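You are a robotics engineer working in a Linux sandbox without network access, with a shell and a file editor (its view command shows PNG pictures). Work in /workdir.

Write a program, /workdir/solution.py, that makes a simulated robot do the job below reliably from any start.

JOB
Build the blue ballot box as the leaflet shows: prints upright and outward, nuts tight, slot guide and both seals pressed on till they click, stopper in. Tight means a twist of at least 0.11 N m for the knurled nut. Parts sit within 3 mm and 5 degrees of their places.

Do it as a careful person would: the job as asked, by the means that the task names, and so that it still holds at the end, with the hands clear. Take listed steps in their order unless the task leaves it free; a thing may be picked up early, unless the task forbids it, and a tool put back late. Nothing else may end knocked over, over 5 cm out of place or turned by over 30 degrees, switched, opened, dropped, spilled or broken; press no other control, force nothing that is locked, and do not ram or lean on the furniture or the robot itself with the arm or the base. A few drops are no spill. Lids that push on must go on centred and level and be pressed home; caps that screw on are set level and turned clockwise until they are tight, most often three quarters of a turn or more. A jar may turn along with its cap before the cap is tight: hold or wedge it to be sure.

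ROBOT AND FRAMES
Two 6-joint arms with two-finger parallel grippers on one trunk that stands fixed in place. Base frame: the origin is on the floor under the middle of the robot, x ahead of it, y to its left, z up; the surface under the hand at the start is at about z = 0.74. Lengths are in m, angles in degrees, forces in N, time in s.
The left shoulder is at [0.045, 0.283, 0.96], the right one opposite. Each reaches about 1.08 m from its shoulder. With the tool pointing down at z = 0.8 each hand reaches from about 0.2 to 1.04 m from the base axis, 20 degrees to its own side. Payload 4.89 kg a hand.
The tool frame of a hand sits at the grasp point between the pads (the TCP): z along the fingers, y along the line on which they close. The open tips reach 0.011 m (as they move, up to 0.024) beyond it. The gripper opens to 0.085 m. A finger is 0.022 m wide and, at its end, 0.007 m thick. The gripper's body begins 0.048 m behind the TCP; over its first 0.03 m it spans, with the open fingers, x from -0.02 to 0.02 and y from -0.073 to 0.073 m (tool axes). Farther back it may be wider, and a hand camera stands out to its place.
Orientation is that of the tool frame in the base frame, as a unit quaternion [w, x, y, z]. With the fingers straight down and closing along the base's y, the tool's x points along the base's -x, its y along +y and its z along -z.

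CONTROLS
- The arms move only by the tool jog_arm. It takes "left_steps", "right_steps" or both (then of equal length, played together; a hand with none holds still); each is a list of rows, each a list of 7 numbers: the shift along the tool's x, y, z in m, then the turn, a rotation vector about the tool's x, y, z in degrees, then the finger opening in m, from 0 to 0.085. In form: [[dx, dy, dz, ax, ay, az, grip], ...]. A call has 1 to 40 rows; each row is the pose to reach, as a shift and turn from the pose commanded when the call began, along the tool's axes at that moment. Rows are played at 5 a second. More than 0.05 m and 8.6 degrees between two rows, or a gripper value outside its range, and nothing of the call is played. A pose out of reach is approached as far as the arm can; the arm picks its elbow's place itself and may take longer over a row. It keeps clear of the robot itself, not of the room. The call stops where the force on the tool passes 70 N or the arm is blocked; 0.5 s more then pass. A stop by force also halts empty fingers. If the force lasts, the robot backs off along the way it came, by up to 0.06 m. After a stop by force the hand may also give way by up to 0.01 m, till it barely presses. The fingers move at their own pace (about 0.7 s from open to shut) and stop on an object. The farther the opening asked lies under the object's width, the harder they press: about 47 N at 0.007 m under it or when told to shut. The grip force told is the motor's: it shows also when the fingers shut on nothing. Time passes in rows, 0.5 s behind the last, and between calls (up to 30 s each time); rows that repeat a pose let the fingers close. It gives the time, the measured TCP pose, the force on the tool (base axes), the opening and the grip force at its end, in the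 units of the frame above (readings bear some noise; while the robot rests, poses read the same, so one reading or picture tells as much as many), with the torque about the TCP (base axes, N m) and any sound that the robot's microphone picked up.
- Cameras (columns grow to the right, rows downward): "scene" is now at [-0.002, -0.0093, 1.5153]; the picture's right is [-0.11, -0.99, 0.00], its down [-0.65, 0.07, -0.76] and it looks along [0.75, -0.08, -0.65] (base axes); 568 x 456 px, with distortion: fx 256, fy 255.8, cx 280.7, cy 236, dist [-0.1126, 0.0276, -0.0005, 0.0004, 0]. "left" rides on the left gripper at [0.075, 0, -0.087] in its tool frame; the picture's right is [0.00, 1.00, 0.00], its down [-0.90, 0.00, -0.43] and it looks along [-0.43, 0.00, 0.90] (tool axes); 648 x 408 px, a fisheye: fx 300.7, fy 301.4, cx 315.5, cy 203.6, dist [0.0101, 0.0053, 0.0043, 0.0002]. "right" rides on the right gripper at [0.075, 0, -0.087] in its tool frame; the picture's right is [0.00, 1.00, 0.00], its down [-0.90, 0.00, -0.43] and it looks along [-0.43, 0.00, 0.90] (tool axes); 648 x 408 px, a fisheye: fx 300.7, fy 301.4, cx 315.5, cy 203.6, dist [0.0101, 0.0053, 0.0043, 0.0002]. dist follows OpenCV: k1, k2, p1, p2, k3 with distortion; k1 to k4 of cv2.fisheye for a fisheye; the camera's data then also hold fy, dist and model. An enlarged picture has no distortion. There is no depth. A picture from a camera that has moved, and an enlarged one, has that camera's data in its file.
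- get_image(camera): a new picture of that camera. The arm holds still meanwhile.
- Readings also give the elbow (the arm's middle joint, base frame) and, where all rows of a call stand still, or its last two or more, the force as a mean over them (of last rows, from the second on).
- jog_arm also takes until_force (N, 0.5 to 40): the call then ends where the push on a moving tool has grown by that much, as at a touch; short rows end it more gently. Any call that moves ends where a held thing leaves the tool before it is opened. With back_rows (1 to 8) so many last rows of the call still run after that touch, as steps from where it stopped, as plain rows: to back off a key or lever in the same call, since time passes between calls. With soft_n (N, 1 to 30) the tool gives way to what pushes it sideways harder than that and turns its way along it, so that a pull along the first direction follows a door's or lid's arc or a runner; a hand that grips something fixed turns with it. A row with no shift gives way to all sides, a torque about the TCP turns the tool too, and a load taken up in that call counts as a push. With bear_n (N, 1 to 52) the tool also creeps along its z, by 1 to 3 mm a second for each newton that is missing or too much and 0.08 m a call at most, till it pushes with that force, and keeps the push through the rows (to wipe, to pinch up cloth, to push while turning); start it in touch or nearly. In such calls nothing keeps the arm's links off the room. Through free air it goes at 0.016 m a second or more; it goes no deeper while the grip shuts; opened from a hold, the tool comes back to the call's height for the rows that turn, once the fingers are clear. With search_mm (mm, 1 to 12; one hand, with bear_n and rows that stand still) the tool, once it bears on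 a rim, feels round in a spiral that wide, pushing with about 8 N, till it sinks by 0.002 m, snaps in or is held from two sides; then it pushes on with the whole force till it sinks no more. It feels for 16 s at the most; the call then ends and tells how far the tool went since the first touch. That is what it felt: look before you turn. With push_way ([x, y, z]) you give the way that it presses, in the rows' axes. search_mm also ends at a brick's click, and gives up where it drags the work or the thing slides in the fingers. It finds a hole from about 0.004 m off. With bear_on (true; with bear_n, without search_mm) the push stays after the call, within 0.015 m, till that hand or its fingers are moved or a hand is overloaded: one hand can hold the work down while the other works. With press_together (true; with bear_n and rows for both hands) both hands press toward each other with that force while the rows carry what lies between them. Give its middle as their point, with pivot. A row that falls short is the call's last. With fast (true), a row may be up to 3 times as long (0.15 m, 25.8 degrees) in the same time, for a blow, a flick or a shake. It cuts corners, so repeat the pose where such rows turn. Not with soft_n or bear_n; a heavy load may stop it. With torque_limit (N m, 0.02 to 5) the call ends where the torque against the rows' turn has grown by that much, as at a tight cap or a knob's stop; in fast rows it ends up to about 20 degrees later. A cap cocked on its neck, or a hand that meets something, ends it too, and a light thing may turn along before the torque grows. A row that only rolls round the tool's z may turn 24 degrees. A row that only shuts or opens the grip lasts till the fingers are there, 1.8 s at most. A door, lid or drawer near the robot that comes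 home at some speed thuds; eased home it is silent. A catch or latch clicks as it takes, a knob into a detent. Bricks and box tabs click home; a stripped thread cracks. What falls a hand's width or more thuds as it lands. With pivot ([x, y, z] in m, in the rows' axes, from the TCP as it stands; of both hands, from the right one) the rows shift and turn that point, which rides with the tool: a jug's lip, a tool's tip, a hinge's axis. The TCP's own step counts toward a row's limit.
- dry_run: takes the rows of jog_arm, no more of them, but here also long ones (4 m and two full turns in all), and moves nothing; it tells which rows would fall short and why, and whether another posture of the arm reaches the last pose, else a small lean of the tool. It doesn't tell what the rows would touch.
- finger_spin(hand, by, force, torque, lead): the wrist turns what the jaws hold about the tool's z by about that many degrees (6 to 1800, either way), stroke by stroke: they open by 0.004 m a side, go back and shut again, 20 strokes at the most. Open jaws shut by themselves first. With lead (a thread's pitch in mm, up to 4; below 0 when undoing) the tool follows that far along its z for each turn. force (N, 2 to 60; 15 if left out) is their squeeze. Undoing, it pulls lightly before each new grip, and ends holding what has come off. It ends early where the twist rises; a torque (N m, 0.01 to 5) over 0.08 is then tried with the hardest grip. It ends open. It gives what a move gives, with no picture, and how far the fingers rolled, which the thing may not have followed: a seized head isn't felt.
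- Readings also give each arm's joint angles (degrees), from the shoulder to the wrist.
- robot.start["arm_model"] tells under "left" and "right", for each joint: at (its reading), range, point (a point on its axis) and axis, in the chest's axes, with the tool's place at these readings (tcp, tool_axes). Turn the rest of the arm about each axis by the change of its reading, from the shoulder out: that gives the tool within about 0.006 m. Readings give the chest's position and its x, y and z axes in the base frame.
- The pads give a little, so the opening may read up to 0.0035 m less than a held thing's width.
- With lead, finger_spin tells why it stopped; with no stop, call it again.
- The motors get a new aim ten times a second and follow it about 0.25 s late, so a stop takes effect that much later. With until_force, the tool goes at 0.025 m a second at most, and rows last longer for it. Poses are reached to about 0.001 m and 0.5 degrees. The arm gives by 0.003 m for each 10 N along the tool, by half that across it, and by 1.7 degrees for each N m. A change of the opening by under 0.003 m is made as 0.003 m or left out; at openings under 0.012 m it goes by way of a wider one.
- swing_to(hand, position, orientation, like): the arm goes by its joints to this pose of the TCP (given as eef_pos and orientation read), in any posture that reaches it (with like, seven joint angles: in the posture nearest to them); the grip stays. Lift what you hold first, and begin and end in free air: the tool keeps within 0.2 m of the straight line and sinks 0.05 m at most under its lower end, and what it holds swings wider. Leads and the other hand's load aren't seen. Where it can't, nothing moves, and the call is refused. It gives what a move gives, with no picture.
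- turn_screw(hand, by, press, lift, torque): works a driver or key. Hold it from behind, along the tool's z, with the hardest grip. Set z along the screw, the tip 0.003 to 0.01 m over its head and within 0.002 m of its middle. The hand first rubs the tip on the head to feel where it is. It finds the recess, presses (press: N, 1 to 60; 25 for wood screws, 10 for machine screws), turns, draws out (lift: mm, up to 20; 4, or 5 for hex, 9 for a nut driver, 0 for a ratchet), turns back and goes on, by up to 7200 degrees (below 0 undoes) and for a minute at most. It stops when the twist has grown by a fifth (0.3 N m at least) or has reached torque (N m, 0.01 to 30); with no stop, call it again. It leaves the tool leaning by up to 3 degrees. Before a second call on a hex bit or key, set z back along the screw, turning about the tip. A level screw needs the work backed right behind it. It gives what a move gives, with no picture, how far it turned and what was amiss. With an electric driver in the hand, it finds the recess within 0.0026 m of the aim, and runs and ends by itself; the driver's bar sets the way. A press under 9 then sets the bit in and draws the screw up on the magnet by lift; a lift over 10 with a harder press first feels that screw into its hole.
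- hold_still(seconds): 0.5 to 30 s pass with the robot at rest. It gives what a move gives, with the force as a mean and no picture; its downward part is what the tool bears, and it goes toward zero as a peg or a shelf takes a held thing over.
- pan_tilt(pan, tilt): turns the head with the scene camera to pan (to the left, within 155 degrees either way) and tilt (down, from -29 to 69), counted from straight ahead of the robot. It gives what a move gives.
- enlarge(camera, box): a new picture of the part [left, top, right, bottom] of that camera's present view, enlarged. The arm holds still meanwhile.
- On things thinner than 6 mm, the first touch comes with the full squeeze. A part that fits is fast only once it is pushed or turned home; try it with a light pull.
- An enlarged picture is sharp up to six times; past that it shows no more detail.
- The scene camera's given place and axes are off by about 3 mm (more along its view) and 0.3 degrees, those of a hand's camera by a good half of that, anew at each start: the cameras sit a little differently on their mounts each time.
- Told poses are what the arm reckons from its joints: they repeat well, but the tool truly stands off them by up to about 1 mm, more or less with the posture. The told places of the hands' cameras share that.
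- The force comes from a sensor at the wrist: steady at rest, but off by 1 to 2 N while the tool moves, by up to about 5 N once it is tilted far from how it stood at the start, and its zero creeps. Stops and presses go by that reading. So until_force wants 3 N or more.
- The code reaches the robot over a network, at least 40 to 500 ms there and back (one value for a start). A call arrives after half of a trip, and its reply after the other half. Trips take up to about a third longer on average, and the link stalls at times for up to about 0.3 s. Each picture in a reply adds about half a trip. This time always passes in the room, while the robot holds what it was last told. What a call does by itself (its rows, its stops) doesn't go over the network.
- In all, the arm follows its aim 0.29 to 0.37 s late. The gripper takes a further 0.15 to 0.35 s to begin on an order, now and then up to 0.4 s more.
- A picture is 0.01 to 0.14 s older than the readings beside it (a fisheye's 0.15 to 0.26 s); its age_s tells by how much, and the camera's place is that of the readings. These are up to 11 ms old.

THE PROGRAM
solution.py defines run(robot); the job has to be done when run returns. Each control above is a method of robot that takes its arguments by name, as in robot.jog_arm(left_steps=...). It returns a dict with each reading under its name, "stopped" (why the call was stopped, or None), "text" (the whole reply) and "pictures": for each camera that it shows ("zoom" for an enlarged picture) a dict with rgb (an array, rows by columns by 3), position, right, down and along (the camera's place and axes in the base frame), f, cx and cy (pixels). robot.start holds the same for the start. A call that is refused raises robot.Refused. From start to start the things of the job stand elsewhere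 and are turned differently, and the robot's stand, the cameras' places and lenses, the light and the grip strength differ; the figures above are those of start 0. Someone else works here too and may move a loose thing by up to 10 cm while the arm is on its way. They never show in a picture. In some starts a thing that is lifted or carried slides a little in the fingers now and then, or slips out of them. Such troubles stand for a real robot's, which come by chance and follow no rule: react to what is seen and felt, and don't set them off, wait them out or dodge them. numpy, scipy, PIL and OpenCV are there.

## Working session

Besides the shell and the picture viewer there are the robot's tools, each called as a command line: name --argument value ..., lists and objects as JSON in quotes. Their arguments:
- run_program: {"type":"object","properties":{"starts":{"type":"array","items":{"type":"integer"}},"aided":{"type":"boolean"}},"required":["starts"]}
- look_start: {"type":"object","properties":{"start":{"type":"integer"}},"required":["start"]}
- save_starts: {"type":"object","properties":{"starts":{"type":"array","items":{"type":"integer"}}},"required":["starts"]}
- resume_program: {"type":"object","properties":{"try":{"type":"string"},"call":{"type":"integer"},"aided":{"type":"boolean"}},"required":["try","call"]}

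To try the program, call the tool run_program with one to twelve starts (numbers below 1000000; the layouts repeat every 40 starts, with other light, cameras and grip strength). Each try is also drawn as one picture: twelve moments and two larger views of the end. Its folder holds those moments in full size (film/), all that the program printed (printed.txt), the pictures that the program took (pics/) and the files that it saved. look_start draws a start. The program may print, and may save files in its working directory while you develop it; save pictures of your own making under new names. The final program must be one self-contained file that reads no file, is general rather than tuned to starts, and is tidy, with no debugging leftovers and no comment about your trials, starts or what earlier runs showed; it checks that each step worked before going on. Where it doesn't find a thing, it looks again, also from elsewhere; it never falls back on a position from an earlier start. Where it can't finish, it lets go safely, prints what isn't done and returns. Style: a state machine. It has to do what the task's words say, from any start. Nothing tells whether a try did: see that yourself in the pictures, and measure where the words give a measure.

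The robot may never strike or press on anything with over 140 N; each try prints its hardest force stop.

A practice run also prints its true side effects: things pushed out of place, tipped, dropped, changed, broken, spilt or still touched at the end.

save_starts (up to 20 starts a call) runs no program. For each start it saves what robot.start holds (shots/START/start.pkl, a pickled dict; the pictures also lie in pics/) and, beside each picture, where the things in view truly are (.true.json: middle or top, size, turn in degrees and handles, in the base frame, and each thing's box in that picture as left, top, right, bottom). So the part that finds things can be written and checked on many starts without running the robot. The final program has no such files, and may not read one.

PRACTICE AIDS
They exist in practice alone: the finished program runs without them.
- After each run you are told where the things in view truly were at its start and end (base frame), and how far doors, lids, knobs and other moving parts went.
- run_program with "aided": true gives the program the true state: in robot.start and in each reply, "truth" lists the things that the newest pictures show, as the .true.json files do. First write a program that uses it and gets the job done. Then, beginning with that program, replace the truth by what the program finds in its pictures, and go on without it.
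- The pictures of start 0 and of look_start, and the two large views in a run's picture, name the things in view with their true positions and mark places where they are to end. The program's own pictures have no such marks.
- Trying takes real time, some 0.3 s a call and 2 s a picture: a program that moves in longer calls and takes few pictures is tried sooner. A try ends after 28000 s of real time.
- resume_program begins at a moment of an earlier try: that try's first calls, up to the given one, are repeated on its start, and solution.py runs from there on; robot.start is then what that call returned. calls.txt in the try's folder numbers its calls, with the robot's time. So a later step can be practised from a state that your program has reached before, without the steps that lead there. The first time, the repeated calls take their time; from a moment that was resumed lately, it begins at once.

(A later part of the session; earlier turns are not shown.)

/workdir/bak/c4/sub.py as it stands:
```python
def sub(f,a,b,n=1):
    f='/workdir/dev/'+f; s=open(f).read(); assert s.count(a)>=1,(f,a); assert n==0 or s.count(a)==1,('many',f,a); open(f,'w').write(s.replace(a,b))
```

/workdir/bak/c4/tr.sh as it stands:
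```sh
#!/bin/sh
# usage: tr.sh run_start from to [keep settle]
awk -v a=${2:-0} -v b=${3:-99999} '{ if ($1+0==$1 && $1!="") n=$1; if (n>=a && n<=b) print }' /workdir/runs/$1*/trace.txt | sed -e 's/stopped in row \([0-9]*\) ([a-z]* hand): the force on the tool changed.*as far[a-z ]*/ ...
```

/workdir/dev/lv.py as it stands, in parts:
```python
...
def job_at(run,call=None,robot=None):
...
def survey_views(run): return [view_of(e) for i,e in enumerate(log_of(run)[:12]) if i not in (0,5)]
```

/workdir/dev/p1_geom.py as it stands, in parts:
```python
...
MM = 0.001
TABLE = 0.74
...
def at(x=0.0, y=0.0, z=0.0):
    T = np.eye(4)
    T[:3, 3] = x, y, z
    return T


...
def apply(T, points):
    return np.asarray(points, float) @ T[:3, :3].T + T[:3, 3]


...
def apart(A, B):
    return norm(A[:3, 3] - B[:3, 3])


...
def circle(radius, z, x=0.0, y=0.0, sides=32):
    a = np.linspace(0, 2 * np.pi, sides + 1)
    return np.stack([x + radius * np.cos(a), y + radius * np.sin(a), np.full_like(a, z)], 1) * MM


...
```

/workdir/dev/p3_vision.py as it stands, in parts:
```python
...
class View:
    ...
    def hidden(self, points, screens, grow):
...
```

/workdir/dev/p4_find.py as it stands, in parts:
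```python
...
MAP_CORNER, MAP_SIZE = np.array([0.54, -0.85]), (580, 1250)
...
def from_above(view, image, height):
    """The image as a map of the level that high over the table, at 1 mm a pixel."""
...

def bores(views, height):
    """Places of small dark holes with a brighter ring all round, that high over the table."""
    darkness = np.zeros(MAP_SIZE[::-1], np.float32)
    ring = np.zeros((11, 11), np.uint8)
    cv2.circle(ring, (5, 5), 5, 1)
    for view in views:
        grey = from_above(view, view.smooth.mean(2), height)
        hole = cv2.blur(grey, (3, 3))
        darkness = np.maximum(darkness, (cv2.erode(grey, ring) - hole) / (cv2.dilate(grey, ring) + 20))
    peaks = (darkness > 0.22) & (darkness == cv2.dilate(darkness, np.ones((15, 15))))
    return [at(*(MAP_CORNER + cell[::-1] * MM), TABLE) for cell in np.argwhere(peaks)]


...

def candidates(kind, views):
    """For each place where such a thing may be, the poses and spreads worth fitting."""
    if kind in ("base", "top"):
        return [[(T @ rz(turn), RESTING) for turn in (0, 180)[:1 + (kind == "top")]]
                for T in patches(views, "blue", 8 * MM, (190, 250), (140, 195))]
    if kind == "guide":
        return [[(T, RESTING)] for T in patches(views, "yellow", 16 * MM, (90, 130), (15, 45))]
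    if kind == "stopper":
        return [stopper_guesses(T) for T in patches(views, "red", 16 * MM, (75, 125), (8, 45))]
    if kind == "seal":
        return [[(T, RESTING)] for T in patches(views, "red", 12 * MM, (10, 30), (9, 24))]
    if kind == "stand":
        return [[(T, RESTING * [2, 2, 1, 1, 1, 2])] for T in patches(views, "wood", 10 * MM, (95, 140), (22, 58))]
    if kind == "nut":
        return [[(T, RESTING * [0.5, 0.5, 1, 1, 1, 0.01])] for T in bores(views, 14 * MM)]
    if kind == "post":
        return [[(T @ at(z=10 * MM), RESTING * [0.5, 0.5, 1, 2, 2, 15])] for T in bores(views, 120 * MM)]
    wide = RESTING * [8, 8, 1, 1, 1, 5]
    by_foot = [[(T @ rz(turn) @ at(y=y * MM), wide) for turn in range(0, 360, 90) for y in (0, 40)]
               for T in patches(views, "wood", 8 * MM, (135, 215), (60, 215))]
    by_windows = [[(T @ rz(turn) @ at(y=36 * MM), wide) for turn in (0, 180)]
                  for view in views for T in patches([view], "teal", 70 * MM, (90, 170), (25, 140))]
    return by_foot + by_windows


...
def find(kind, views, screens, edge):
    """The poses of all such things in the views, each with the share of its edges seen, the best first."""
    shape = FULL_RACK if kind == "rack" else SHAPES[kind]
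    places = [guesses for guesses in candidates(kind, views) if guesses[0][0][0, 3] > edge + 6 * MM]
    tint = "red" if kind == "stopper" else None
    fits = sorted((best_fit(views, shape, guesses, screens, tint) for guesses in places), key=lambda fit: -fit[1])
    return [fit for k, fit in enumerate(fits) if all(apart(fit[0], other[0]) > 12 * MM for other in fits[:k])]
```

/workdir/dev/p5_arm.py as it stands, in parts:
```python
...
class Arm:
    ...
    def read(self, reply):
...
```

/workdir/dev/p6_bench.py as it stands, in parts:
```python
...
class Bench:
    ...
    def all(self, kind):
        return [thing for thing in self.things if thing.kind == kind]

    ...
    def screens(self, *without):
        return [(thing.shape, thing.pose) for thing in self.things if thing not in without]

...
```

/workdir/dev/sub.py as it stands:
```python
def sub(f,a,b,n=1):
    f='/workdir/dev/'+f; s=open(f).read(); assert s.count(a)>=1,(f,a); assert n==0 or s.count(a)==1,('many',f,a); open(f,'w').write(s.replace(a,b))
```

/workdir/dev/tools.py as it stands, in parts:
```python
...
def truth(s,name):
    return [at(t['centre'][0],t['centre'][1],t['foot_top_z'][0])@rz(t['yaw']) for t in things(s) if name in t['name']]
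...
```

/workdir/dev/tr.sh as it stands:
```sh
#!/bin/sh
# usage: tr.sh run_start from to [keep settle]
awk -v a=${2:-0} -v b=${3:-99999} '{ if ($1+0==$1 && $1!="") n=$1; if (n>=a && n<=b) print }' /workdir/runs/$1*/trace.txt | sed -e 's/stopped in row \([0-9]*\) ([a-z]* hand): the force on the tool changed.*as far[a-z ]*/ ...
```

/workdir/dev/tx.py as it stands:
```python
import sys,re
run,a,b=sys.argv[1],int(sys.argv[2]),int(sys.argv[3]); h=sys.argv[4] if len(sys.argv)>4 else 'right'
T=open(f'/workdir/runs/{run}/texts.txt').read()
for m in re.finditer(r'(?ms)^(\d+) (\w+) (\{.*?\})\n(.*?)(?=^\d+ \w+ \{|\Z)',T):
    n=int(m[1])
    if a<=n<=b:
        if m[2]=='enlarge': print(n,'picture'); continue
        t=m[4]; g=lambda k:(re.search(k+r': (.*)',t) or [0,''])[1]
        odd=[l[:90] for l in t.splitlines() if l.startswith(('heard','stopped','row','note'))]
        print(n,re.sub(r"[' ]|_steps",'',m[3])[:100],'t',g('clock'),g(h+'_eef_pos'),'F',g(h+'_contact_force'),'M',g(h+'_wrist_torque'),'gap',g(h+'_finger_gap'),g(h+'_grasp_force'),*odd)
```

View /workdir/runs/023_start55/film.png

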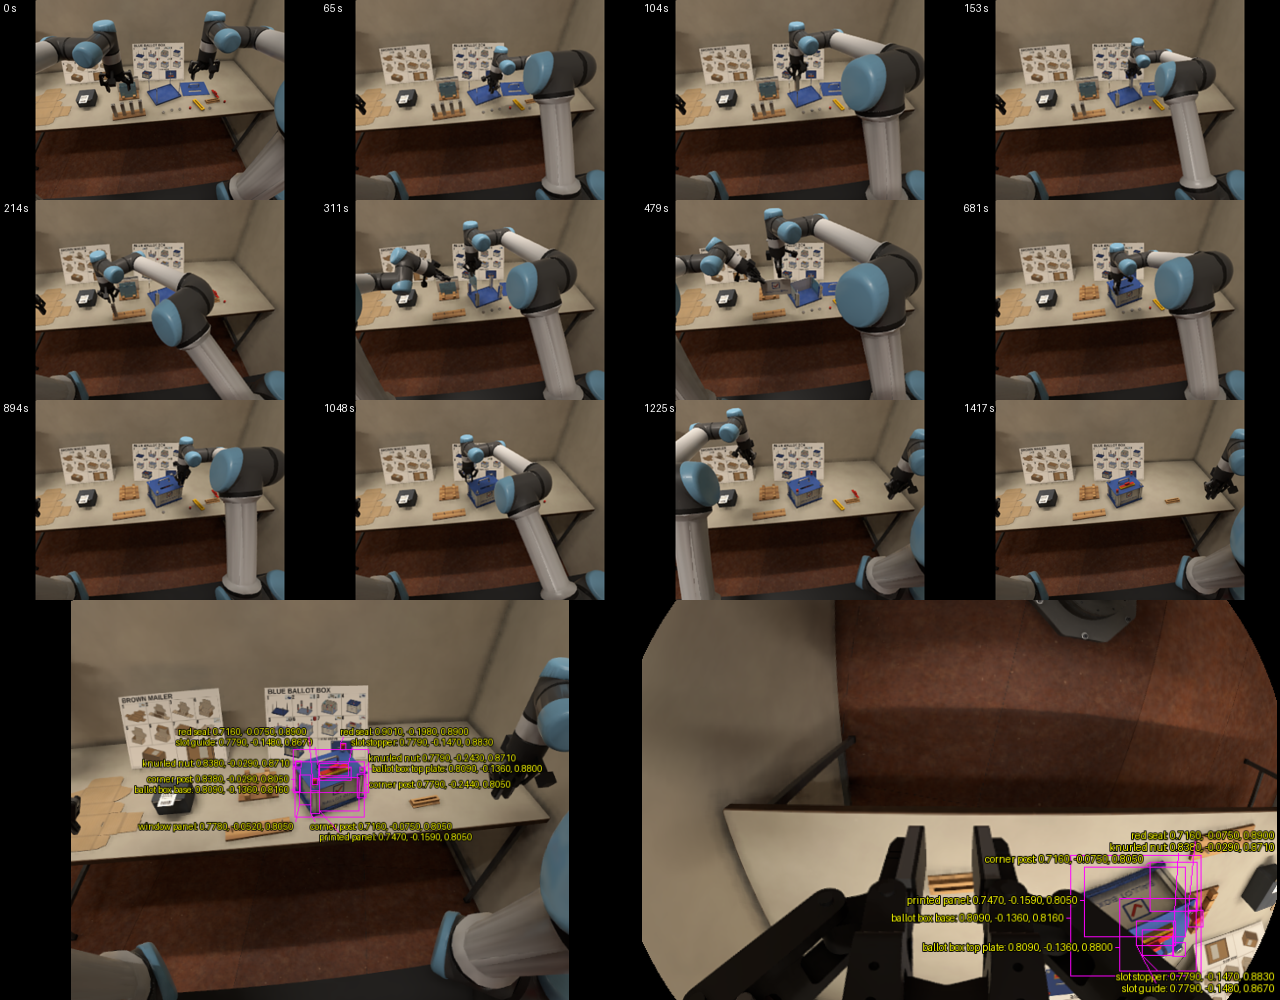

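```bash
cd /workdir; for s in 55 78 51 44; do echo "--- $s"; n=$(grep -n "== STOPPER" runs/023_start$s/trace.txt | head -1 | cut -d: -f2 | awk '{print $1}'); dev/tr.sh 023_start$s $n 9999 zzz | grep -v "^ [a-z]* 0\.\|see v" | cut -c1-130 | head -32; done
```

```text
--- 55
 543 1302.7 press_home -> ['heard: snap']
 543 1302.7 == GUIDE wall 1943 cpu 199
 543 1302.7 == STOPPER wall 1943 cpu 199
 543 1302.7 take right stopper at 0.7875 -0.5255 0.7416 yaw 5.04 lean 2.27 tilt 2
 547 1312.7 take -> gap 0.0122
 556 1329.1 settle -> [-0.3 -0.7 0.2] [-0.1 -0.2 -0.1]
 559 1334.2 settle -> [-0.1 0.3 0.4] [-0.1 -0.2 -0.1]
 560 1336.5 ! right row 9 (right hand): touch [-1. -0.4 0.2] z 0.9215 gap 0.0122
 562 1339.0 settle -> [0.2 -0.1 -0.4] [-0.1 -0.2 -0.1]
 563 1341.6 ! right row 9 (right hand): touch [-0.7 -0.6 0.3] z 0.9210 gap 0.0122
 566 1345.3 settle -> [-0.4 0.2 0.5] [-0. -0.1 -0.1]
 567 1348.0 ! right row 9 (right hand): touch [-1.5 -0.5 -0.3] z 0.9208 gap 0.0122
 569 1350.5 settle -> [0.1 0.3 0.2] [0.1 0.1 0.1]
 570 1353.3 ! right row 9 (right hand): touch [-0.9 -0.4 -0.3] z 0.9209 gap 0.0122
 574 1358.2 settle -> [-0.2 0.7 0.7] [-0. 0.3 0.1]
 575 1360.7 ! right row 9 (right hand): touch [-0.5 -0.5 0.7] z 0.9212 gap 0.0122
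 577 1363.2 settle -> [0.4 0.2 0.7] [-0.1 -0.2 -0.4]
 578 1365.7 ! right row 9 (right hand): touch [-0.9 -0.2 0.8] z 0.9215 gap 0.0122
 582 1370.7 settle -> [0.4 0.7 -0.2] [-0.1 -0.2 0.1]
 583 1373.1 ! right row 9 (right hand): touch [0.2 -0.5 1.1] z 0.9209 gap 0.0122
 586 1376.8 settle -> [-0. 0.2 0.7] [0.5 0.3 0.1]
 587 1379.6 ! right row 9 (right hand): touch [-0.7 -0.4 0.8] z 0.9207 gap 0.0122
 588 1381.0 TROUBLE the stopper doesn't find its opening | insert < fit < fit_next < step
 588 1381.0 == RECOVER wall 2032 cpu 204
 589 1383.8 == STOPPER wall 2034 cpu 204
 595 1392.3 settle -> [-0.1 -0.4 0. ] [-0.1 -0. -0.3]
 597 1396.6 ! right row 5 (right hand): touch [-0.4 0.6 0.4] z 0.9178 gap 0.0122
 598 1398.7 insert -> [0.6 -0.1 1.5] [-0.1 -0.3 -0.2] f [1.6 -0.9 8.9]
 601 1402.5 == STOPPER wall 2061 cpu 207
 601 1402.5 == CHECK wall 2061 cpu 207
 607 1416.6 end wall 2074 cpu 212
--- 78
 487 1196.5 press_home -> ['heard: snap']
 487 1196.5 == GUIDE wall 1882 cpu 203
 487 1196.5 == STOPPER wall 1882 cpu 203
 487 1196.5 take right stopper at 0.7284 -0.6659 0.7491 yaw 131.29 lean 92.86 tilt 47
 491 1208.1 take -> gap 0.0339
 492 1210.0 set_down 0.7160 -0.7200 0.7400 yaw -138.71 lean 0.00
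 496 1219.6 ! right row 9 (right hand): touch [-0.9 -0.5 -0.1] z 0.7791 gap 0.0339
 498 1223.1 take right stopper at 0.7160 -0.7200 0.7400 yaw -138.71 lean 0.00 tilt 0
 502 1234.6 take -> gap 0.0121
 510 1248.5 settle -> [0.7 0.2 0.2] [0.3 0.3 -0. ]
 511 1250.9 ! right row 9 (right hand): touch [0.2 -0.8 0.7] z 0.9148 gap 0.0121
 515 1255.8 settle -> [0.2 0.5 0.4] [-0.2 -0.1 -0. ]
 516 1257.8 ! right row 7 (right hand): touch [-0.5 -0.5 -0.2] z 0.9156 gap 0.0121
 518 1260.3 settle -> [-0.4 0.1 -0.6] [-0.2 -0.1 -0. ]
 519 1262.9 ! right row 9 (right hand): touch [-1.1 0. 1. ] z 0.9144 gap 0.0121
 521 1265.4 settle -> [0.1 0.1 -0.6] [0. 0.1 -0. ]
 522 1267.9 ! right row 9 (right hand): touch [1. -0.3 -1.3] z 0.9135 gap 0.0121
 526 1272.7 settle -> [0.5 0.1 -0.1] [0. 0.1 -0. ]
 527 1275.1 ! right row 9 (right hand): touch [0.1 -0.2 0.3] z 0.9160 gap 0.0121
 530 1278.7 settle -> [0.3 0.1 0. ] [0. 0.1 -0. ]
 531 1281.2 ! right row 9 (right hand): touch [0.3 -0.2 -0.1] z 0.9143 gap 0.0121
 535 1286.0 settle -> [0.1 0.3 0. ] [0. 0.1 -0. ]
 536 1288.1 ! right row 8 (right hand): touch [-0.3 -0.7 0.5] z 0.9160 gap 0.0121
 540 1292.9 settle -> [0.2 -0.6 -0.3] [-0.1 -0.5 -0. ]
 541 1295.0 ! right row 7 (right hand): touch [-0.7 -0.7 0.5] z 0.9159 gap 0.0121
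 545 1299.8 settle -> [0.2 0.4 -0.2] [0. 0.1 -0. ]
 546 1302.1 ! right row 9 (right hand): touch [-0.3 -0.4 0.1] z 0.9148 gap 0.0121
 547 1303.4 TROUBLE the stopper doesn't find its opening | insert < fit < fit_next < step
 547 1303.4 == RECOVER wall 1987 cpu 210
 548 1306.4 == STOPPER wall 1990 cpu 210
 554 1314.1 settle -> [0.1 -0.4 -0. ] [-0. 0.2 0.2]
 556 1318.5 ! right row 6 (right hand): touch [-0.1 -0.2 0.2] z 0.9109 gap 0.0121
--- 51
 513 1446.1 press_home -> ['heard: snap']
 513 1446.1 == GUIDE wall 2064 cpu 194
 513 1446.1 == STOPPER wall 2064 cpu 194
 513 1446.1 take right stopper at 0.6722 -0.6594 0.7400 yaw 125.25 lean 0.00 tilt 0
 517 1459.2 take -> gap 0.0122
 527 1481.8 settle -> [0.2 0.2 0.1] [-0.1 -0. 0.5]
 528 1484.5 ! right row 9 (right hand): touch [0.3 0.1 1.6] z 0.9158 gap 0.0122
 532 1491.0 settle -> [-0. -0.7 -0.1] [-0.1 0. 0. ]
 533 1493.7 ! right row 9 (right hand): touch [0.5 1.2 1.2] z 0.9161 gap 0.0122
 536 1498.6 settle -> [0.2 -0.1 0.4] [-0.1 0. 0. ]
 537 1501.5 ! right row 9 (right hand): touch [1.1 0.1 0.4] z 0.9157 gap 0.0122
 540 1506.2 settle -> [-0. -0.4 0.2] [0.4 -0. -0.3]
 541 1508.9 ! right row 8 (right hand): touch [0.4 0.8 0.8] z 0.9166 gap 0.0122
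 545 1515.2 settle -> [-0.2 0.4 -0.1] [0. 0.1 0.1]
 547 1520.4 ! right row 7 (right hand): touch [1. 0.3 1.4] z 0.9095 gap 0.0122
 548 1523.0 insert -> [-0.5 0.2 0.7] [-0.1 -0.2 0. ] f [-1.3 0.1 10.4]
 551 1527.8 == STOPPER wall 2152 cpu 201
 551 1527.8 == CHECK wall 2152 cpu 201
 558 1544.7 end wall 2165 cpu 204
--- 44
 504 1200.3 press_home -> ['heard: snap']
 504 1200.3 == GUIDE wall 1865 cpu 202
 504 1200.3 == STOPPER wall 1865 cpu 202
 504 1200.3 take right stopper at 0.8049 -0.4281 0.7400 yaw 114.22 lean 0.00 tilt 0
 509 1213.5 take -> gap 0.0120
 511 1216.9 ! right row 5 (right hand): the held thing left the tool [-0.1 -0.7 -0.9] z 0.9389 gap 0.0
 511 1216.9 TROUBLE the stopper has left the fingers | check_load < arrive < travel < go < align < fit < fit_next < step
 511 1216.9 == RECOVER wall 1876 cpu 203
 513 1220.2 find_again stopper
 513 1220.2 search stopper
 515 1223.1 survey -> edge 0.591 missing []
 515 1223.1 == STOPPER wall 1882 cpu 205
 515 1223.1 take right stopper at 0.8069 -0.4302 0.7400 yaw 114.36 lean 0.00 tilt 0
 519 1234.1 take -> gap 0.0120
 526 1248.5 settle -> [0.2 -0.3 0. ] [0. -0.1 0.2]
 527 1250.8 ! right row 9 (right hand): touch [-0.2 -0.3 0.2] z 0.9151 gap 0.012
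 531 1255.3 settle -> [-0.5 0.2 0. ] [0. -0.1 0.2]
 532 1257.5 ! right row 8 (right hand): touch [0.5 -0.8 0.6] z 0.9153 gap 0.012
 534 1259.9 settle -> [0.1 0. 0.1] [0.2 0.4 -0.3]
 536 1264.6 ! right row 7 (right hand): touch [1. -0.8 -0.3] z 0.9070 gap 0.012
 536 1264.6 insert -> [0.2 1.2 1. ] [0.2 0.4 -0.3] f [1. -0.8 -0.3]
 539 1267.9 == STOPPER wall 1931 cpu 209
 539 1267.9 == CHECK wall 1931 cpu 209
 545 1279.7 end wall 1942 cpu 212
```

```bash
cd /workdir; dev/tr.sh 023_start66 20 75 | grep -v "^ [a-z]* 0\." | cut -c1-150 | head -40; python3 dev/tx.py 023_start66 26 34
```

```text
 24 35.9 survey -> edge 0.641 missing []
 24 35.9 == MAKE_ROOM wall 338 cpu 61
 24 35.9 take right nut at 0.7347 -0.1363 0.7400 yaw 0.00 lean 0.00 tilt 0
 26 68.8 see v12 nut [0.86] [0.4 0.3 -0.5] [-0. 0. 0.]
 28 76.2 take -> gap 0.0198
 29 78.2 set_down 0.7160 -0.0450 0.7400 yaw 0.00 lean 0.00
 31 80.1 see v13 other [0.84, 0.84] [-0.1 0.1 0.2] [-0.3 0.2 0. ]
 33 86.7 ! right row 10 (right hand): touch [0.4 -0.1 0.7] z 0.7677 gap 0.0198
 35 90.4 == MAKE_ROOM wall 374 cpu 65
 35 90.4 slide base [-120. -60. 0.] [0. 0. 10.]
 35 90.4 take right base at 0.9133 -0.1176 0.7400 yaw 21.95 lean 0.00 tilt 10
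 38 100.0 see v14 base [0.9] [0.3 1.2 0.1] [0.1 0. -0.1]
 40 107.2 take -> gap 0.0038
 41 111.0 ! right row 13 (right hand): the held thing left the tool [0.9 0.6 1. ] z 0.7815 gap 0.0
 44 114.9 see v15 base [0.38, 0.64] [20.2 6.9 0.1] [0. 0.1 -11.4]
 44 114.9 TROUBLE the base has been moved | update < slide < make_room < step
 44 114.9 == RECOVER wall 397 cpu 69
 46 120.8 == MAKE_ROOM wall 400 cpu 69
 46 120.8 slide base [-84. -48. 0.] [0. 0. 10.]
 46 120.8 take right base at 0.8782 -0.1367 0.7426 yaw 14.88 lean 0.00 tilt 10
 48 123.3 see v16 base [0.86] [4.2 2.6 -0.2] [-0. 0.1 2.6]
 50 130.5 take -> gap 0.0038
 51 133.4 ! right row 9 (right hand): the held thing left the tool [-0.1 1. 0.7] z 0.7816 gap 0.0
 54 137.3 see v17 base [0.39, 0.67] [16. 6.8 0.1] [0. 0.1 -9.6]
 54 137.3 TROUBLE the base has been moved | update < slide < make_room < step
 54 137.3 == RECOVER wall 420 cpu 72
 56 143.4 == MAKE_ROOM wall 422 cpu 72
 56 143.4 slide base [-72. -24. 0.] [0. 0. 25.]
 56 143.4 take right base at 0.8645 -0.1468 0.7448 yaw 10.61 lean 0.00 tilt 10
 59 150.9 see v18 base [0.66, 0.82] [7.1 -2. 0.1] [-0. 0. 2.8]
 61 158.7 TROUBLE the fingers missed the base | close_on < take < slide < make_room < step
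 61 158.7 == RECOVER wall 435 cpu 75
 63 162.6 find_again base
 63 162.6 search base
 65 165.2 survey -> edge 0.641 missing []
 65 165.2 == MAKE_ROOM wall 442 cpu 76
 65 165.2 take right nut at 0.6586 -0.1342 0.7400 yaw -0.00 lean 0.00 tilt 0
 67 170.3 see v20 nut [0.86] [0.3 0.2 -0.6] [-0. 0. 0.]
 69 177.6 take -> gap 0.0198
 70 179.6 set_down 0.7910 -0.0200 0.7400 yaw -0.00 lean 0.00
26 picture
27 {right:(11,[-0.0005,0.0002,0.0705,-0.0045,0.0232,-0.0,0.0335]),until_force:6} t 74.3 [0.7353, -0.1361, 0.7676] F [-0.1, 0.1, 0.4] M [0.01, -0.01, 0.01] gap 0.0339 0.0
28 {right:(2,[0.0,0.0,0.0,0.0,0.0,0.0,0.0])} t 76.2 [0.7353, -0.1362, 0.7676] F [-0.1, 0.0, 0.3] M [0.01, -0.01, 0.01] gap 0.0198 45.7
29 {right:(5,[0.0,0.0,-0.025,0.0,0.0,0.0,0.0])} t 78.2 [0.7354, -0.1363, 0.7927] F [-0.1, 0.2, -0.5] M [-0.01, -0.01, 0.01] gap 0.0198 45.8
30 {right:(5,[-0.0052,0.0929,0.0047,0.0155,-0.0469,0.0681,0.0])} t 80.1 [0.7166, -0.0451, 0.7879] F [0.5, -0.4, 0.5] M [0.08, 0.05, 0.0] gap 0.0198 46.6
31 picture
32 {right:(3,[-0.0,-0.0002,0.0142,-0.2511,-0.2518,0.0022,0.0])} t 83.9 [0.7169, -0.0452, 0.7745] F [-0.3, -0.4, -0.7] M [0.09, -0.03, 0.01] gap 0.0198 45.9
33 {right:(10,[0.0,-0.0,0.01,0.0,0.0,0.0,0.0]),until_force:4} t 86.7 [0.7169, -0.0451, 0.7677] F [0.4, -0.1, 0.7] M [0.05, 0.05, 0.01] gap 0.0198 46.5 stopped in row 10 (right hand): the force on the tool changed by as much as was asked; the
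34 {right:(2,[0.0,0.0,0.0,0.0,0.0,0.0,0.0278])} t 88.3 [0.7169, -0.0451, 0.7677] F [0.2, -0.1, 0.2] M [0.04, 0.03, 0.0] gap 0.0275 0.0
```

```bash
cd /workdir; export OMP_NUM_THREADS=1; cat dev/tools.py | head -40; dev/tr.sh 023_start64 24 60 | grep -v "^ [a-z]* 0\." | cut -c1-150 | head -24; python3 dev/tx.py 023_start64 30 42 | cut -c1-220
```

```text
import pickle,sys,numpy as np,cv2,time
np.set_printoptions(precision=4,suppress=True,linewidth=200)
import glob
for f in sorted(glob.glob('/workdir/dev/p[0-9]_*.py')): exec(compile(open(f).read(),f,'exec'))
def load(run,name='log.pkl'): return pickle.load(open(glob.glob(f'/workdir/runs/{run}*/{name}')[0],'rb'))
def told(p):
    T=np.eye(4); R=np.stack([p['right'],p['down'],p['along']],1); u,s,v=np.linalg.svd(R); T[:3,:3]=u@v; T[:3,3]=p['position']; return T
def draw(view,items,gain=1.4,scale=1,crop=None,pad=25):
    im=np.clip(view.rgb[...,::-1]*gain,0,255).astype(np.uint8)
    uvs=[view.project(apply(T,outline(view,s,T,[(a,b) for a,b in items if b is not T],spacing=6.0/scale)[0])) for s,T in items]
    o=np.zeros(2)
    if crop and len(np.vstack(uvs)):
        a=np.vstack(uvs); o=np.maximum(a.min(0)-pad,0).astype(int); h=(a.max(0)+pad).astype(int); im=im[o[1]:h[1],o[0]:h[0]]
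    im=cv2.resize(im,None,fx=scale,fy=scale,interpolation=cv2.INTER_CUBIC)
    for uv in uvs:
        for u,v in (uv-o+0.5)*scale-0.5: cv2.circle(im,(int(u*16),int(v*16)),12,(0,255,0),-1,cv2.LINE_AA,4)
    return im
def show(T): return '%.4f %.4f %.4f yaw %.2f lean %.2f'%(*T[:3,3],yaw_of(T),lean_of(T))
sys.path.insert(0,'/workdir/dev')
from mont import mont
from kin import things
def view_of(e,fix=None):
    cam=e['camera'] if fix is None else e['tool']@fix@inv(e['fix'])@inv(e['tool'])@e['camera']
    v=View(dict(rgb=cv2.imdecode(e['jpg'],1),f=e['f'],cx=e['cx'],cy=e['cy']),cam); v.screens=[(hand_shape(e['gap']),e['tool'])]; v.tool=e['tool']; return v
def truth(s,name):
    return [at(t['centre'][0],t['centre'][1],t['foot_top_z'][0])@rz(t['yaw']) for t in things(s) if name in t['name']]
def fit_dims(views,make,q0,pose,spread,reach=(6,5,3,2),qs=2.0,screens=()):
    from scipy.optimize import least_squares
    from scipy.spatial import cKDTree
    names=list(q0); q=np.array([q0[k] for k in names],float); spread=np.array(spread,float)
    mk=lambda q: make(**dict(zip(names,q)))
    P0=pose; pose,sh=locate(views,mk(q),pose,spread,screens); q00=q.copy()
    ds=np.zeros((len(views),3))
    for span in reach:
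        G=[]
        for v,d in zip(views,ds):
            T=at(*d*MM)@pose; pts,ways=outline(v,mk(q),T,screens); uv,n=across(v,T,pts,ways); o=edge_offsets(v,uv,n,span); ok=np.isfinite(o)
            G.append((uv[ok]+n[ok]*o[ok,None],n[ok],uv[ok]))
        def res(x):
            s=mk(x[:len(q)]); P=pose@nudge(x[len(q):len(q)+6]*spread); r=[(x[:len(q)]-q00)/qs]
 24 28.9 survey -> edge 0.592 missing []
 24 28.9 == MAKE_ROOM wall 319 cpu 52
 24 28.9 take right nut at 0.7909 -0.3142 0.7400 yaw 0.00 lean 0.01 tilt 0
 26 61.4 see v12 nut [0.88] [0.1 -0.4 -0.7] [0. 0. 0.]
 28 67.6 take -> gap 0.0185
 29 69.4 set_down 0.7170 -0.4200 0.7400 yaw 0.00 lean 0.00
 31 71.3 see v13 other [0.82, 0.81] [-0.1 -0.2 0.5] [0.2 -0.3 0. ]
 33 77.3 ! right row 10 (right hand): touch [0.1 0.6 0.8] z 0.7677 gap 0.0185
 35 80.8 == MAKE_ROOM wall 372 cpu 60
 35 80.8 take right seal at 0.7293 -0.3184 0.7399 yaw 90.01 lean 0.00 tilt 0
 37 85.9 see v14 seal [] [-0.1 -0.2 0.3] [0. -0.1 0. ]
 39 91.2 take -> gap 0.0157
 40 92.9 set_down 0.6420 -0.2450 0.7400 yaw 90.01 lean 0.00
 42 95.4 see v15 other [0.11, 0.12, 0.16] NONE
 42 95.4 TROUBLE the seal can't be made out in the fingers | measure_load < own_look < set_down < put_aside < make_room < step
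 42 95.4 == RECOVER wall 393 cpu 65
 43 101.5 == MAKE_ROOM wall 399 cpu 65
 43 101.5 set_down 0.6420 -0.2450 0.7400 yaw 90.01 lean 0.00
 45 104.5 see v16 other [0.11, 0.1, 0.22] NONE
 45 104.5 TROUBLE the seal can't be made out in the fingers | measure_load < own_look < set_down < put_away < make_room < step
 45 104.5 == RECOVER wall 407 cpu 68
 46 110.4 == MAKE_ROOM wall 412 cpu 68
 46 110.4 set_down 0.6420 -0.2450 0.7400 yaw 90.01 lean 0.00
 48 113.2 see v17 other [0.11, 0.12, 0.21] NONE
30 {right:(6,[-0.0227,-0.1269,0.0039,-0.0531,0.0816,-0.0776,0.0])} t 71.3 [0.7175, -0.4201, 0.7883] F [0.0, 0.7, -0.5] M [-0.11, 0.0, -0.01] gap 0.0185 45.5
31 picture
32 {right:(3,[0.0001,0.0003,0.0145,0.3788,0.0489,0.0089,0.0])} t 74.8 [0.7175, -0.4204, 0.7736] F [0.0, 1.2, 0.1] M [-0.18, 0.02, 0.04] gap 0.0185 45.8
33 {right:(10,[-0.0,0.0001,0.01,0.0,0.0,0.0,0.0]),until_force:4} t 77.3 [0.7175, -0.4204, 0.7677] F [0.1, 0.6, 0.8] M [-0.11, 0.01, 0.03] gap 0.0185 45.9 stopped in row 10 (right hand): the force on the tool changed by a
34 {right:(2,[0.0,0.0,0.0,0.0,0.0,0.0,0.0265])} t 79.0 [0.7175, -0.4204, 0.7677] F [-0.1, 0.7, 0.2] M [-0.12, -0.01, 0.03] gap 0.0263 0.1
35 {right:(6,[0.0,-0.0,-0.07,0.0,0.0,0.0,0.0265])} t 80.8 [0.7182, -0.4201, 0.8376] F [-0.3, 1.0, -0.1] M [-0.14, -0.03, 0.01] gap 0.0263 0.2
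36 {right:(8,[0.0636,0.0799,-0.0012,-0.4749,-0.1191,-44.9365,0.03])} t 85.9 [0.7297, -0.3185, 0.8384] F [0.2, 0.0, -0.2] M [-0.01, 0.01, 0.02] gap 0.0305 0.0
37 picture
38 {right:(9,[0.0002,-0.0002,0.0697,-0.0065,-0.0995,-0.0,0.03]),until_force:6} t 89.7 [0.73, -0.3184, 0.7689] F [-0.2, 0.4, -0.6] M [-0.07, -0.04, 0.06] gap 0.0305 0.0
39 {right:(2,[0.0,0.0,0.0,0.0,0.0,0.0,0.0])} t 91.2 [0.73, -0.3184, 0.769] F [0.4, 0.5, 0.1] M [-0.1, 0.08, 0.04] gap 0.0157 45.9
40 {right:(5,[-0.0,0.0,-0.025,0.0,0.0,0.0,0.0])} t 92.9 [0.7298, -0.3186, 0.7945] F [0.7, 0.4, 0.0] M [-0.06, 0.11, 0.01] gap 0.0157 45.6
41 {right:(9,[0.0861,0.0736,0.0046,-0.0946,-0.1388,-0.1,0.0])} t 95.4 [0.6434, -0.2448, 0.7899] F [-0.2, 1.0, 0.5] M [-0.14, -0.04, 0.03] gap 0.0151 39.1
42 picture
```

```bash
cd /workdir; export OMP_NUM_THREADS=1; dev/tr.sh 023_start40 60 125 | grep -v "^ [a-z]* 0\." | cut -c1-150 | tail -22; n=$(grep "left the tool" runs/023_start40/trace.txt | head -1 | awk '{print $1}'); python3 dev/tx.py 023_start40 $((n-3)) $((n+2)) | cut -c1-260; n=$(grep "left the tool" runs/023_start69/trace.txt | head -1 | awk '{print $1}'); python3 dev/tx.py 023_start69 $((n-2)) $((n+1)) | cut -c1-260
```

```text
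 77 185.6 see v23 post [0.91] [0.5 0.4 -0.4] [-0.1 0. -0.2]
 77 185.6 == POSTS wall 504 cpu 82
 77 185.6 take right post at 0.7083 0.1974 0.7500 yaw 10.67 lean 0.02 tilt 10
 79 191.2 see v24 post [0.94] [0.5 0.7 0.1] [-0.1 0. 0. ]
 81 198.6 take -> gap 0.0220
 84 205.6 see v25 base [0.87] [-0.1 -0.4 -0.6] [-0.1 0.1 0.1]
 85 205.6 see v26 other [0.9] [-0.4 -0.4 -2.8] [0.2 -0.5 -0.1]
 91 223.3 ! right row 11 (right hand): touch [0.3 -0.4 1.6] z 0.8634 gap 0.022
 91 223.3 insert -> [0.7 0.4 -0.2] [-0.2 -0.1 -0.2] f [0.3 -0.4 1.6]
 94 226.9 see v27 post [0.94] [0.4 0.3 -0.5] [-0. 0. -0.2]
 94 226.9 == POSTS wall 552 cpu 89
 94 226.9 take right post at 0.6986 0.2524 0.7500 yaw 10.96 lean 0.09 tilt 10
 97 233.7 see v28 post [0.94] [-0.4 0.5 0. ] [-0.1 0. -0.2]
 99 240.9 take -> gap 0.0220
 101 244.7 ! right heard: thud; row 4 (right hand): the held thing left the tool [0.5 0.6 -0.3] z 1.0189 gap 0.0
 101 244.7 TROUBLE the post has left the fingers | check_load < arrive < travel < go < align < fit < fit_next < step
 101 244.7 == RECOVER wall 567 cpu 91
 102 246.2 ! right heard: thud [0.2 0.3 -0.2] z 1.0191 gap 0.0129
 103 248.2 find_again post
 103 248.2 search post
 107 257.0 survey -> edge 0.641 missing ['post']
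 109 259.4 survey -> edge 0.641 missing ['post']
98 {right:(9,[0.0002,0.0007,0.0699,0.137,0.0596,0.2156,0.036]),until_force:6} t 239.4 [0.6983, 0.2536, 0.8599] F [-0.3, 1.0, 0.1] M [-0.16, -0.04, -0.02] gap 0.0361 0.1
99 {right:(2,[0.0,0.0,0.0,0.0,0.0,0.0,0.0])} t 240.9 [0.6982, 0.2536, 0.8599] F [-0.4, -0.2, 0.0] M [-0.01, -0.09, 0.01] gap 0.022 38.9
100 {right:(7,[-0.0078,-0.0001,-0.0443,0.0,0.0,0.0,0.0])} t 243.1 [0.6981, 0.2534, 0.905] F [-0.6, 0.2, -0.6] M [-0.03, -0.1, 0.0] gap 0.022 38.6
101 {right:(17,[-0.114,-0.3088,-0.076,0.9212,-0.1454,3.8941,0.0])} t 244.7 [0.6822, 0.2369, 1.0189] F [0.5, 0.6, -0.3] M [-0.1, 0.06, -0.01] gap 0.0 29.1 heard: thud stopped in row 4 (right hand): the held thing left the tool; the commanded pose is now the
102 {right:(2,[0.0,0.0,0.0,0.0,0.0,0.0,0.013])} t 246.2 [0.6819, 0.2367, 1.0191] F [0.2, 0.3, -0.2] M [-0.04, 0.02, -0.01] gap 0.0129 0.0 heard: thud
103 {right:(6,[0.0158,-0.0119,-0.0728,0.0,0.0,0.0,0.013])} t 248.2 [0.6563, 0.2202, 1.0877] F [-0.4, 0.4, 0.4] M [-0.05, -0.05, -0.01] gap 0.0129 0.1
1 {right:(8,[0.206,-0.096,0.0385,-0.0,-0.0,-0.1146,0.085])} t 2.4 [0.45, -0.4999, 1.0496] F [0.3, 0.0, 0.3] M [0.0, 0.06, 0.0] gap 0.0851 0.0
```

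```bash
cd /workdir; export OMP_NUM_THREADS=1; cat > /tmp/e.py <<'E'
exec(open('/workdir/dev/sub.py').read())
# 1 false nuts
sub('p4_find.py','''def bores(views, height):
    """Places of small dark holes with a brighter ring all round, that high over the table."""
    darkness = np.zeros(MAP_SIZE[::-1], np.float32)
    ring = np.zeros((11, 11), np.uint8)
    cv2.circle(ring, (5, 5), 5, 1)
    for view in views:
        grey = from_above(view, view.smooth.mean(2), height)
        hole = cv2.blur(grey, (3, 3))
        darkness = np.maximum(darkness, (cv2.erode(grey, ring) - hole) / (cv2.dilate(grey, ring) + 20))
    peaks = (darkness > 0.22) & (darkness == cv2.dilate(darkness, np.ones((15, 15))))
    return [at(*(MAP_CORNER + cell[::-1] * MM), TABLE) for cell in np.argwhere(peaks)]
''','''def bores(views, height, screens):
    """Places of small dark holes with a brighter ring all round, that high over the table and not part of a screen."""
    ring, places = cv2.circle(np.zeros((11, 11), np.uint8), (5, 5), 5, 1), []
    for view in views:
        grey = from_above(view, view.smooth.mean(2), height)
        darkness = (cv2.erode(grey, ring) - cv2.blur(grey, (3, 3))) / (cv2.dilate(grey, ring) + 20)
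        for cell in np.argwhere((darkness > 0.22) & (darkness == cv2.dilate(darkness, np.ones((15, 15))))):
            place = at(*(MAP_CORNER + cell[::-1] * MM), TABLE)
            hole = apply(place, [[0, 0, height], [0, 0, height - 12 * MM]])
            if not view.hidden(hole, screens, 0.0).any() and all(apart(place, other) > 2 * MM for other in places):
                places.append(place)
    return places
''')
sub('p4_find.py','def candidates(kind, views):','def candidates(kind, views, screens):')
sub('p4_find.py','bores(views, 14 * MM)','bores(views, 14 * MM, screens)')
sub('p4_find.py','bores(views, 120 * MM)','bores(views, 120 * MM, screens)')
sub('p4_find.py','candidates(kind, views) if','candidates(kind, views, screens) if')
E
python3 /tmp/e.py; cat > /tmp/t.py <<'E'
exec(open('/workdir/dev/lv.py').read())
for s in sys.argv[1:]:
    run='023_start'+s; V=survey_views(run); job=job_at(run,24); b=job.bench
    real=[t.pose for t in b.all('nut')]; b.things=[t for t in b.things if t.kind!='nut']; t0=time.time()
    F=find('nut',V,b.screens(),b.edge); tr=truth(int(s)%40,'nut')
    print(s,round(time.time()-t0),[(round(sh,2),int(min(apart(p,q) for q in tr)*1000)) for p,sh in F],len(tr),flush=True)
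E
(python3 /tmp/t.py 57 69 47 48 55 78 > /tmp/a.txt & python3 /tmp/t.py 79 40 64 51 44 66 > /tmp/b.txt; wait); cat /tmp/a.txt /tmp/b.txt
```

```text
57 1 [(0.79, 0), (0.68, 327), (0.58, 84), (0.5, 0)] 2
69 1 [(0.71, 0), (0.64, 236), (0.59, 176), (0.56, 0)] 2
47 1 [(0.69, 59), (0.61, 0), (0.61, 108), (0.61, 0)] 2
48 1 [(0.64, 0), (0.61, 0), (0.57, 60), (0.55, 217)] 2
55 1 [(0.65, 0), (0.62, 268), (0.56, 55), (0.55, 0), (0.45, 451), (0.13, 458)] 2
78 1 [(0.69, 0), (0.69, 170), (0.6, 1), (0.58, 82)] 2
79 1 [(0.66, 0), (0.58, 80), (0.57, 1), (0.57, 155)] 2
40 1 [(0.65, 0), (0.62, 70), (0.61, 2), (0.58, 313)] 2
64 1 [(0.65, 0), (0.62, 118), (0.59, 71), (0.58, 0)] 2
51 1 [(0.68, 154), (0.65, 89), (0.63, 0), (0.62, 1)] 2
44 1 [(0.6, 0), (0.59, 254), (0.57, 180), (0.47, 1)] 2
66 1 [(0.76, 68), (0.64, 1), (0.6, 75), (0.57, 1)] 2
```

```bash
cd /workdir; export OMP_NUM_THREADS=1; for s in 55 78 51 44; do echo "--- $s"; n=$(grep -n "== STOPPER" runs/023_start$s/trace.txt | head -1 | cut -d: -f2 | awk '{print $1}'); dev/tr.sh 023_start$s $n 9999 zzz | grep "see v.*other" | cut -c1-130 | head -32; done; python3 dev/lv.py 023_start51:132 023_start51:133 023_start44:133
```

```text
--- 55
 551 1319.4 see v152 other [0.55, 0.77] [-0.2 0.7 -7.4] [-1. -0. -0.2]
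 553 1323.5 see v153 other [0.8, 0.75] [0.2 0.2 0.5] [0.3 0.2 0.1]
 592 1385.8 see v155 other [0.82, 0.82] [-0.1 -1.3 -1.6] [1.1 0.6 -0.1]
--- 78
 494 1214.8 see v129 other [0.87] [-0.5 0.2 0.7] [1.8 1.5 -0.2]
 507 1242.5 see v132 other [0.74, 0.77] [0.1 -0.1 -0.7] [-0.3 -1. -0.1]
 551 1308.0 see v134 other [0.79, 0.79] [1.1 -0.2 -2.2] [0.7 1.6 0.2]
--- 51
 522 1469.2 see v132 other [0.89] [-0.1 -0.1 -0.7] [-2.8 0.1 0.4]
 524 1473.7 see v133 other [0.79, 0.8] [-0. 0. 1.4] [2.6 -0.2 -0. ]
 526 1477.7 see v134 other [0.84, 0.85] [-0.4 0.1 -1.7] [-2.5 0.1 0. ]
--- 44
 524 1243.8 see v136 other [0.73, 0.76] [-0.4 -0.4 0.4] [0. -0. -0.1]
```

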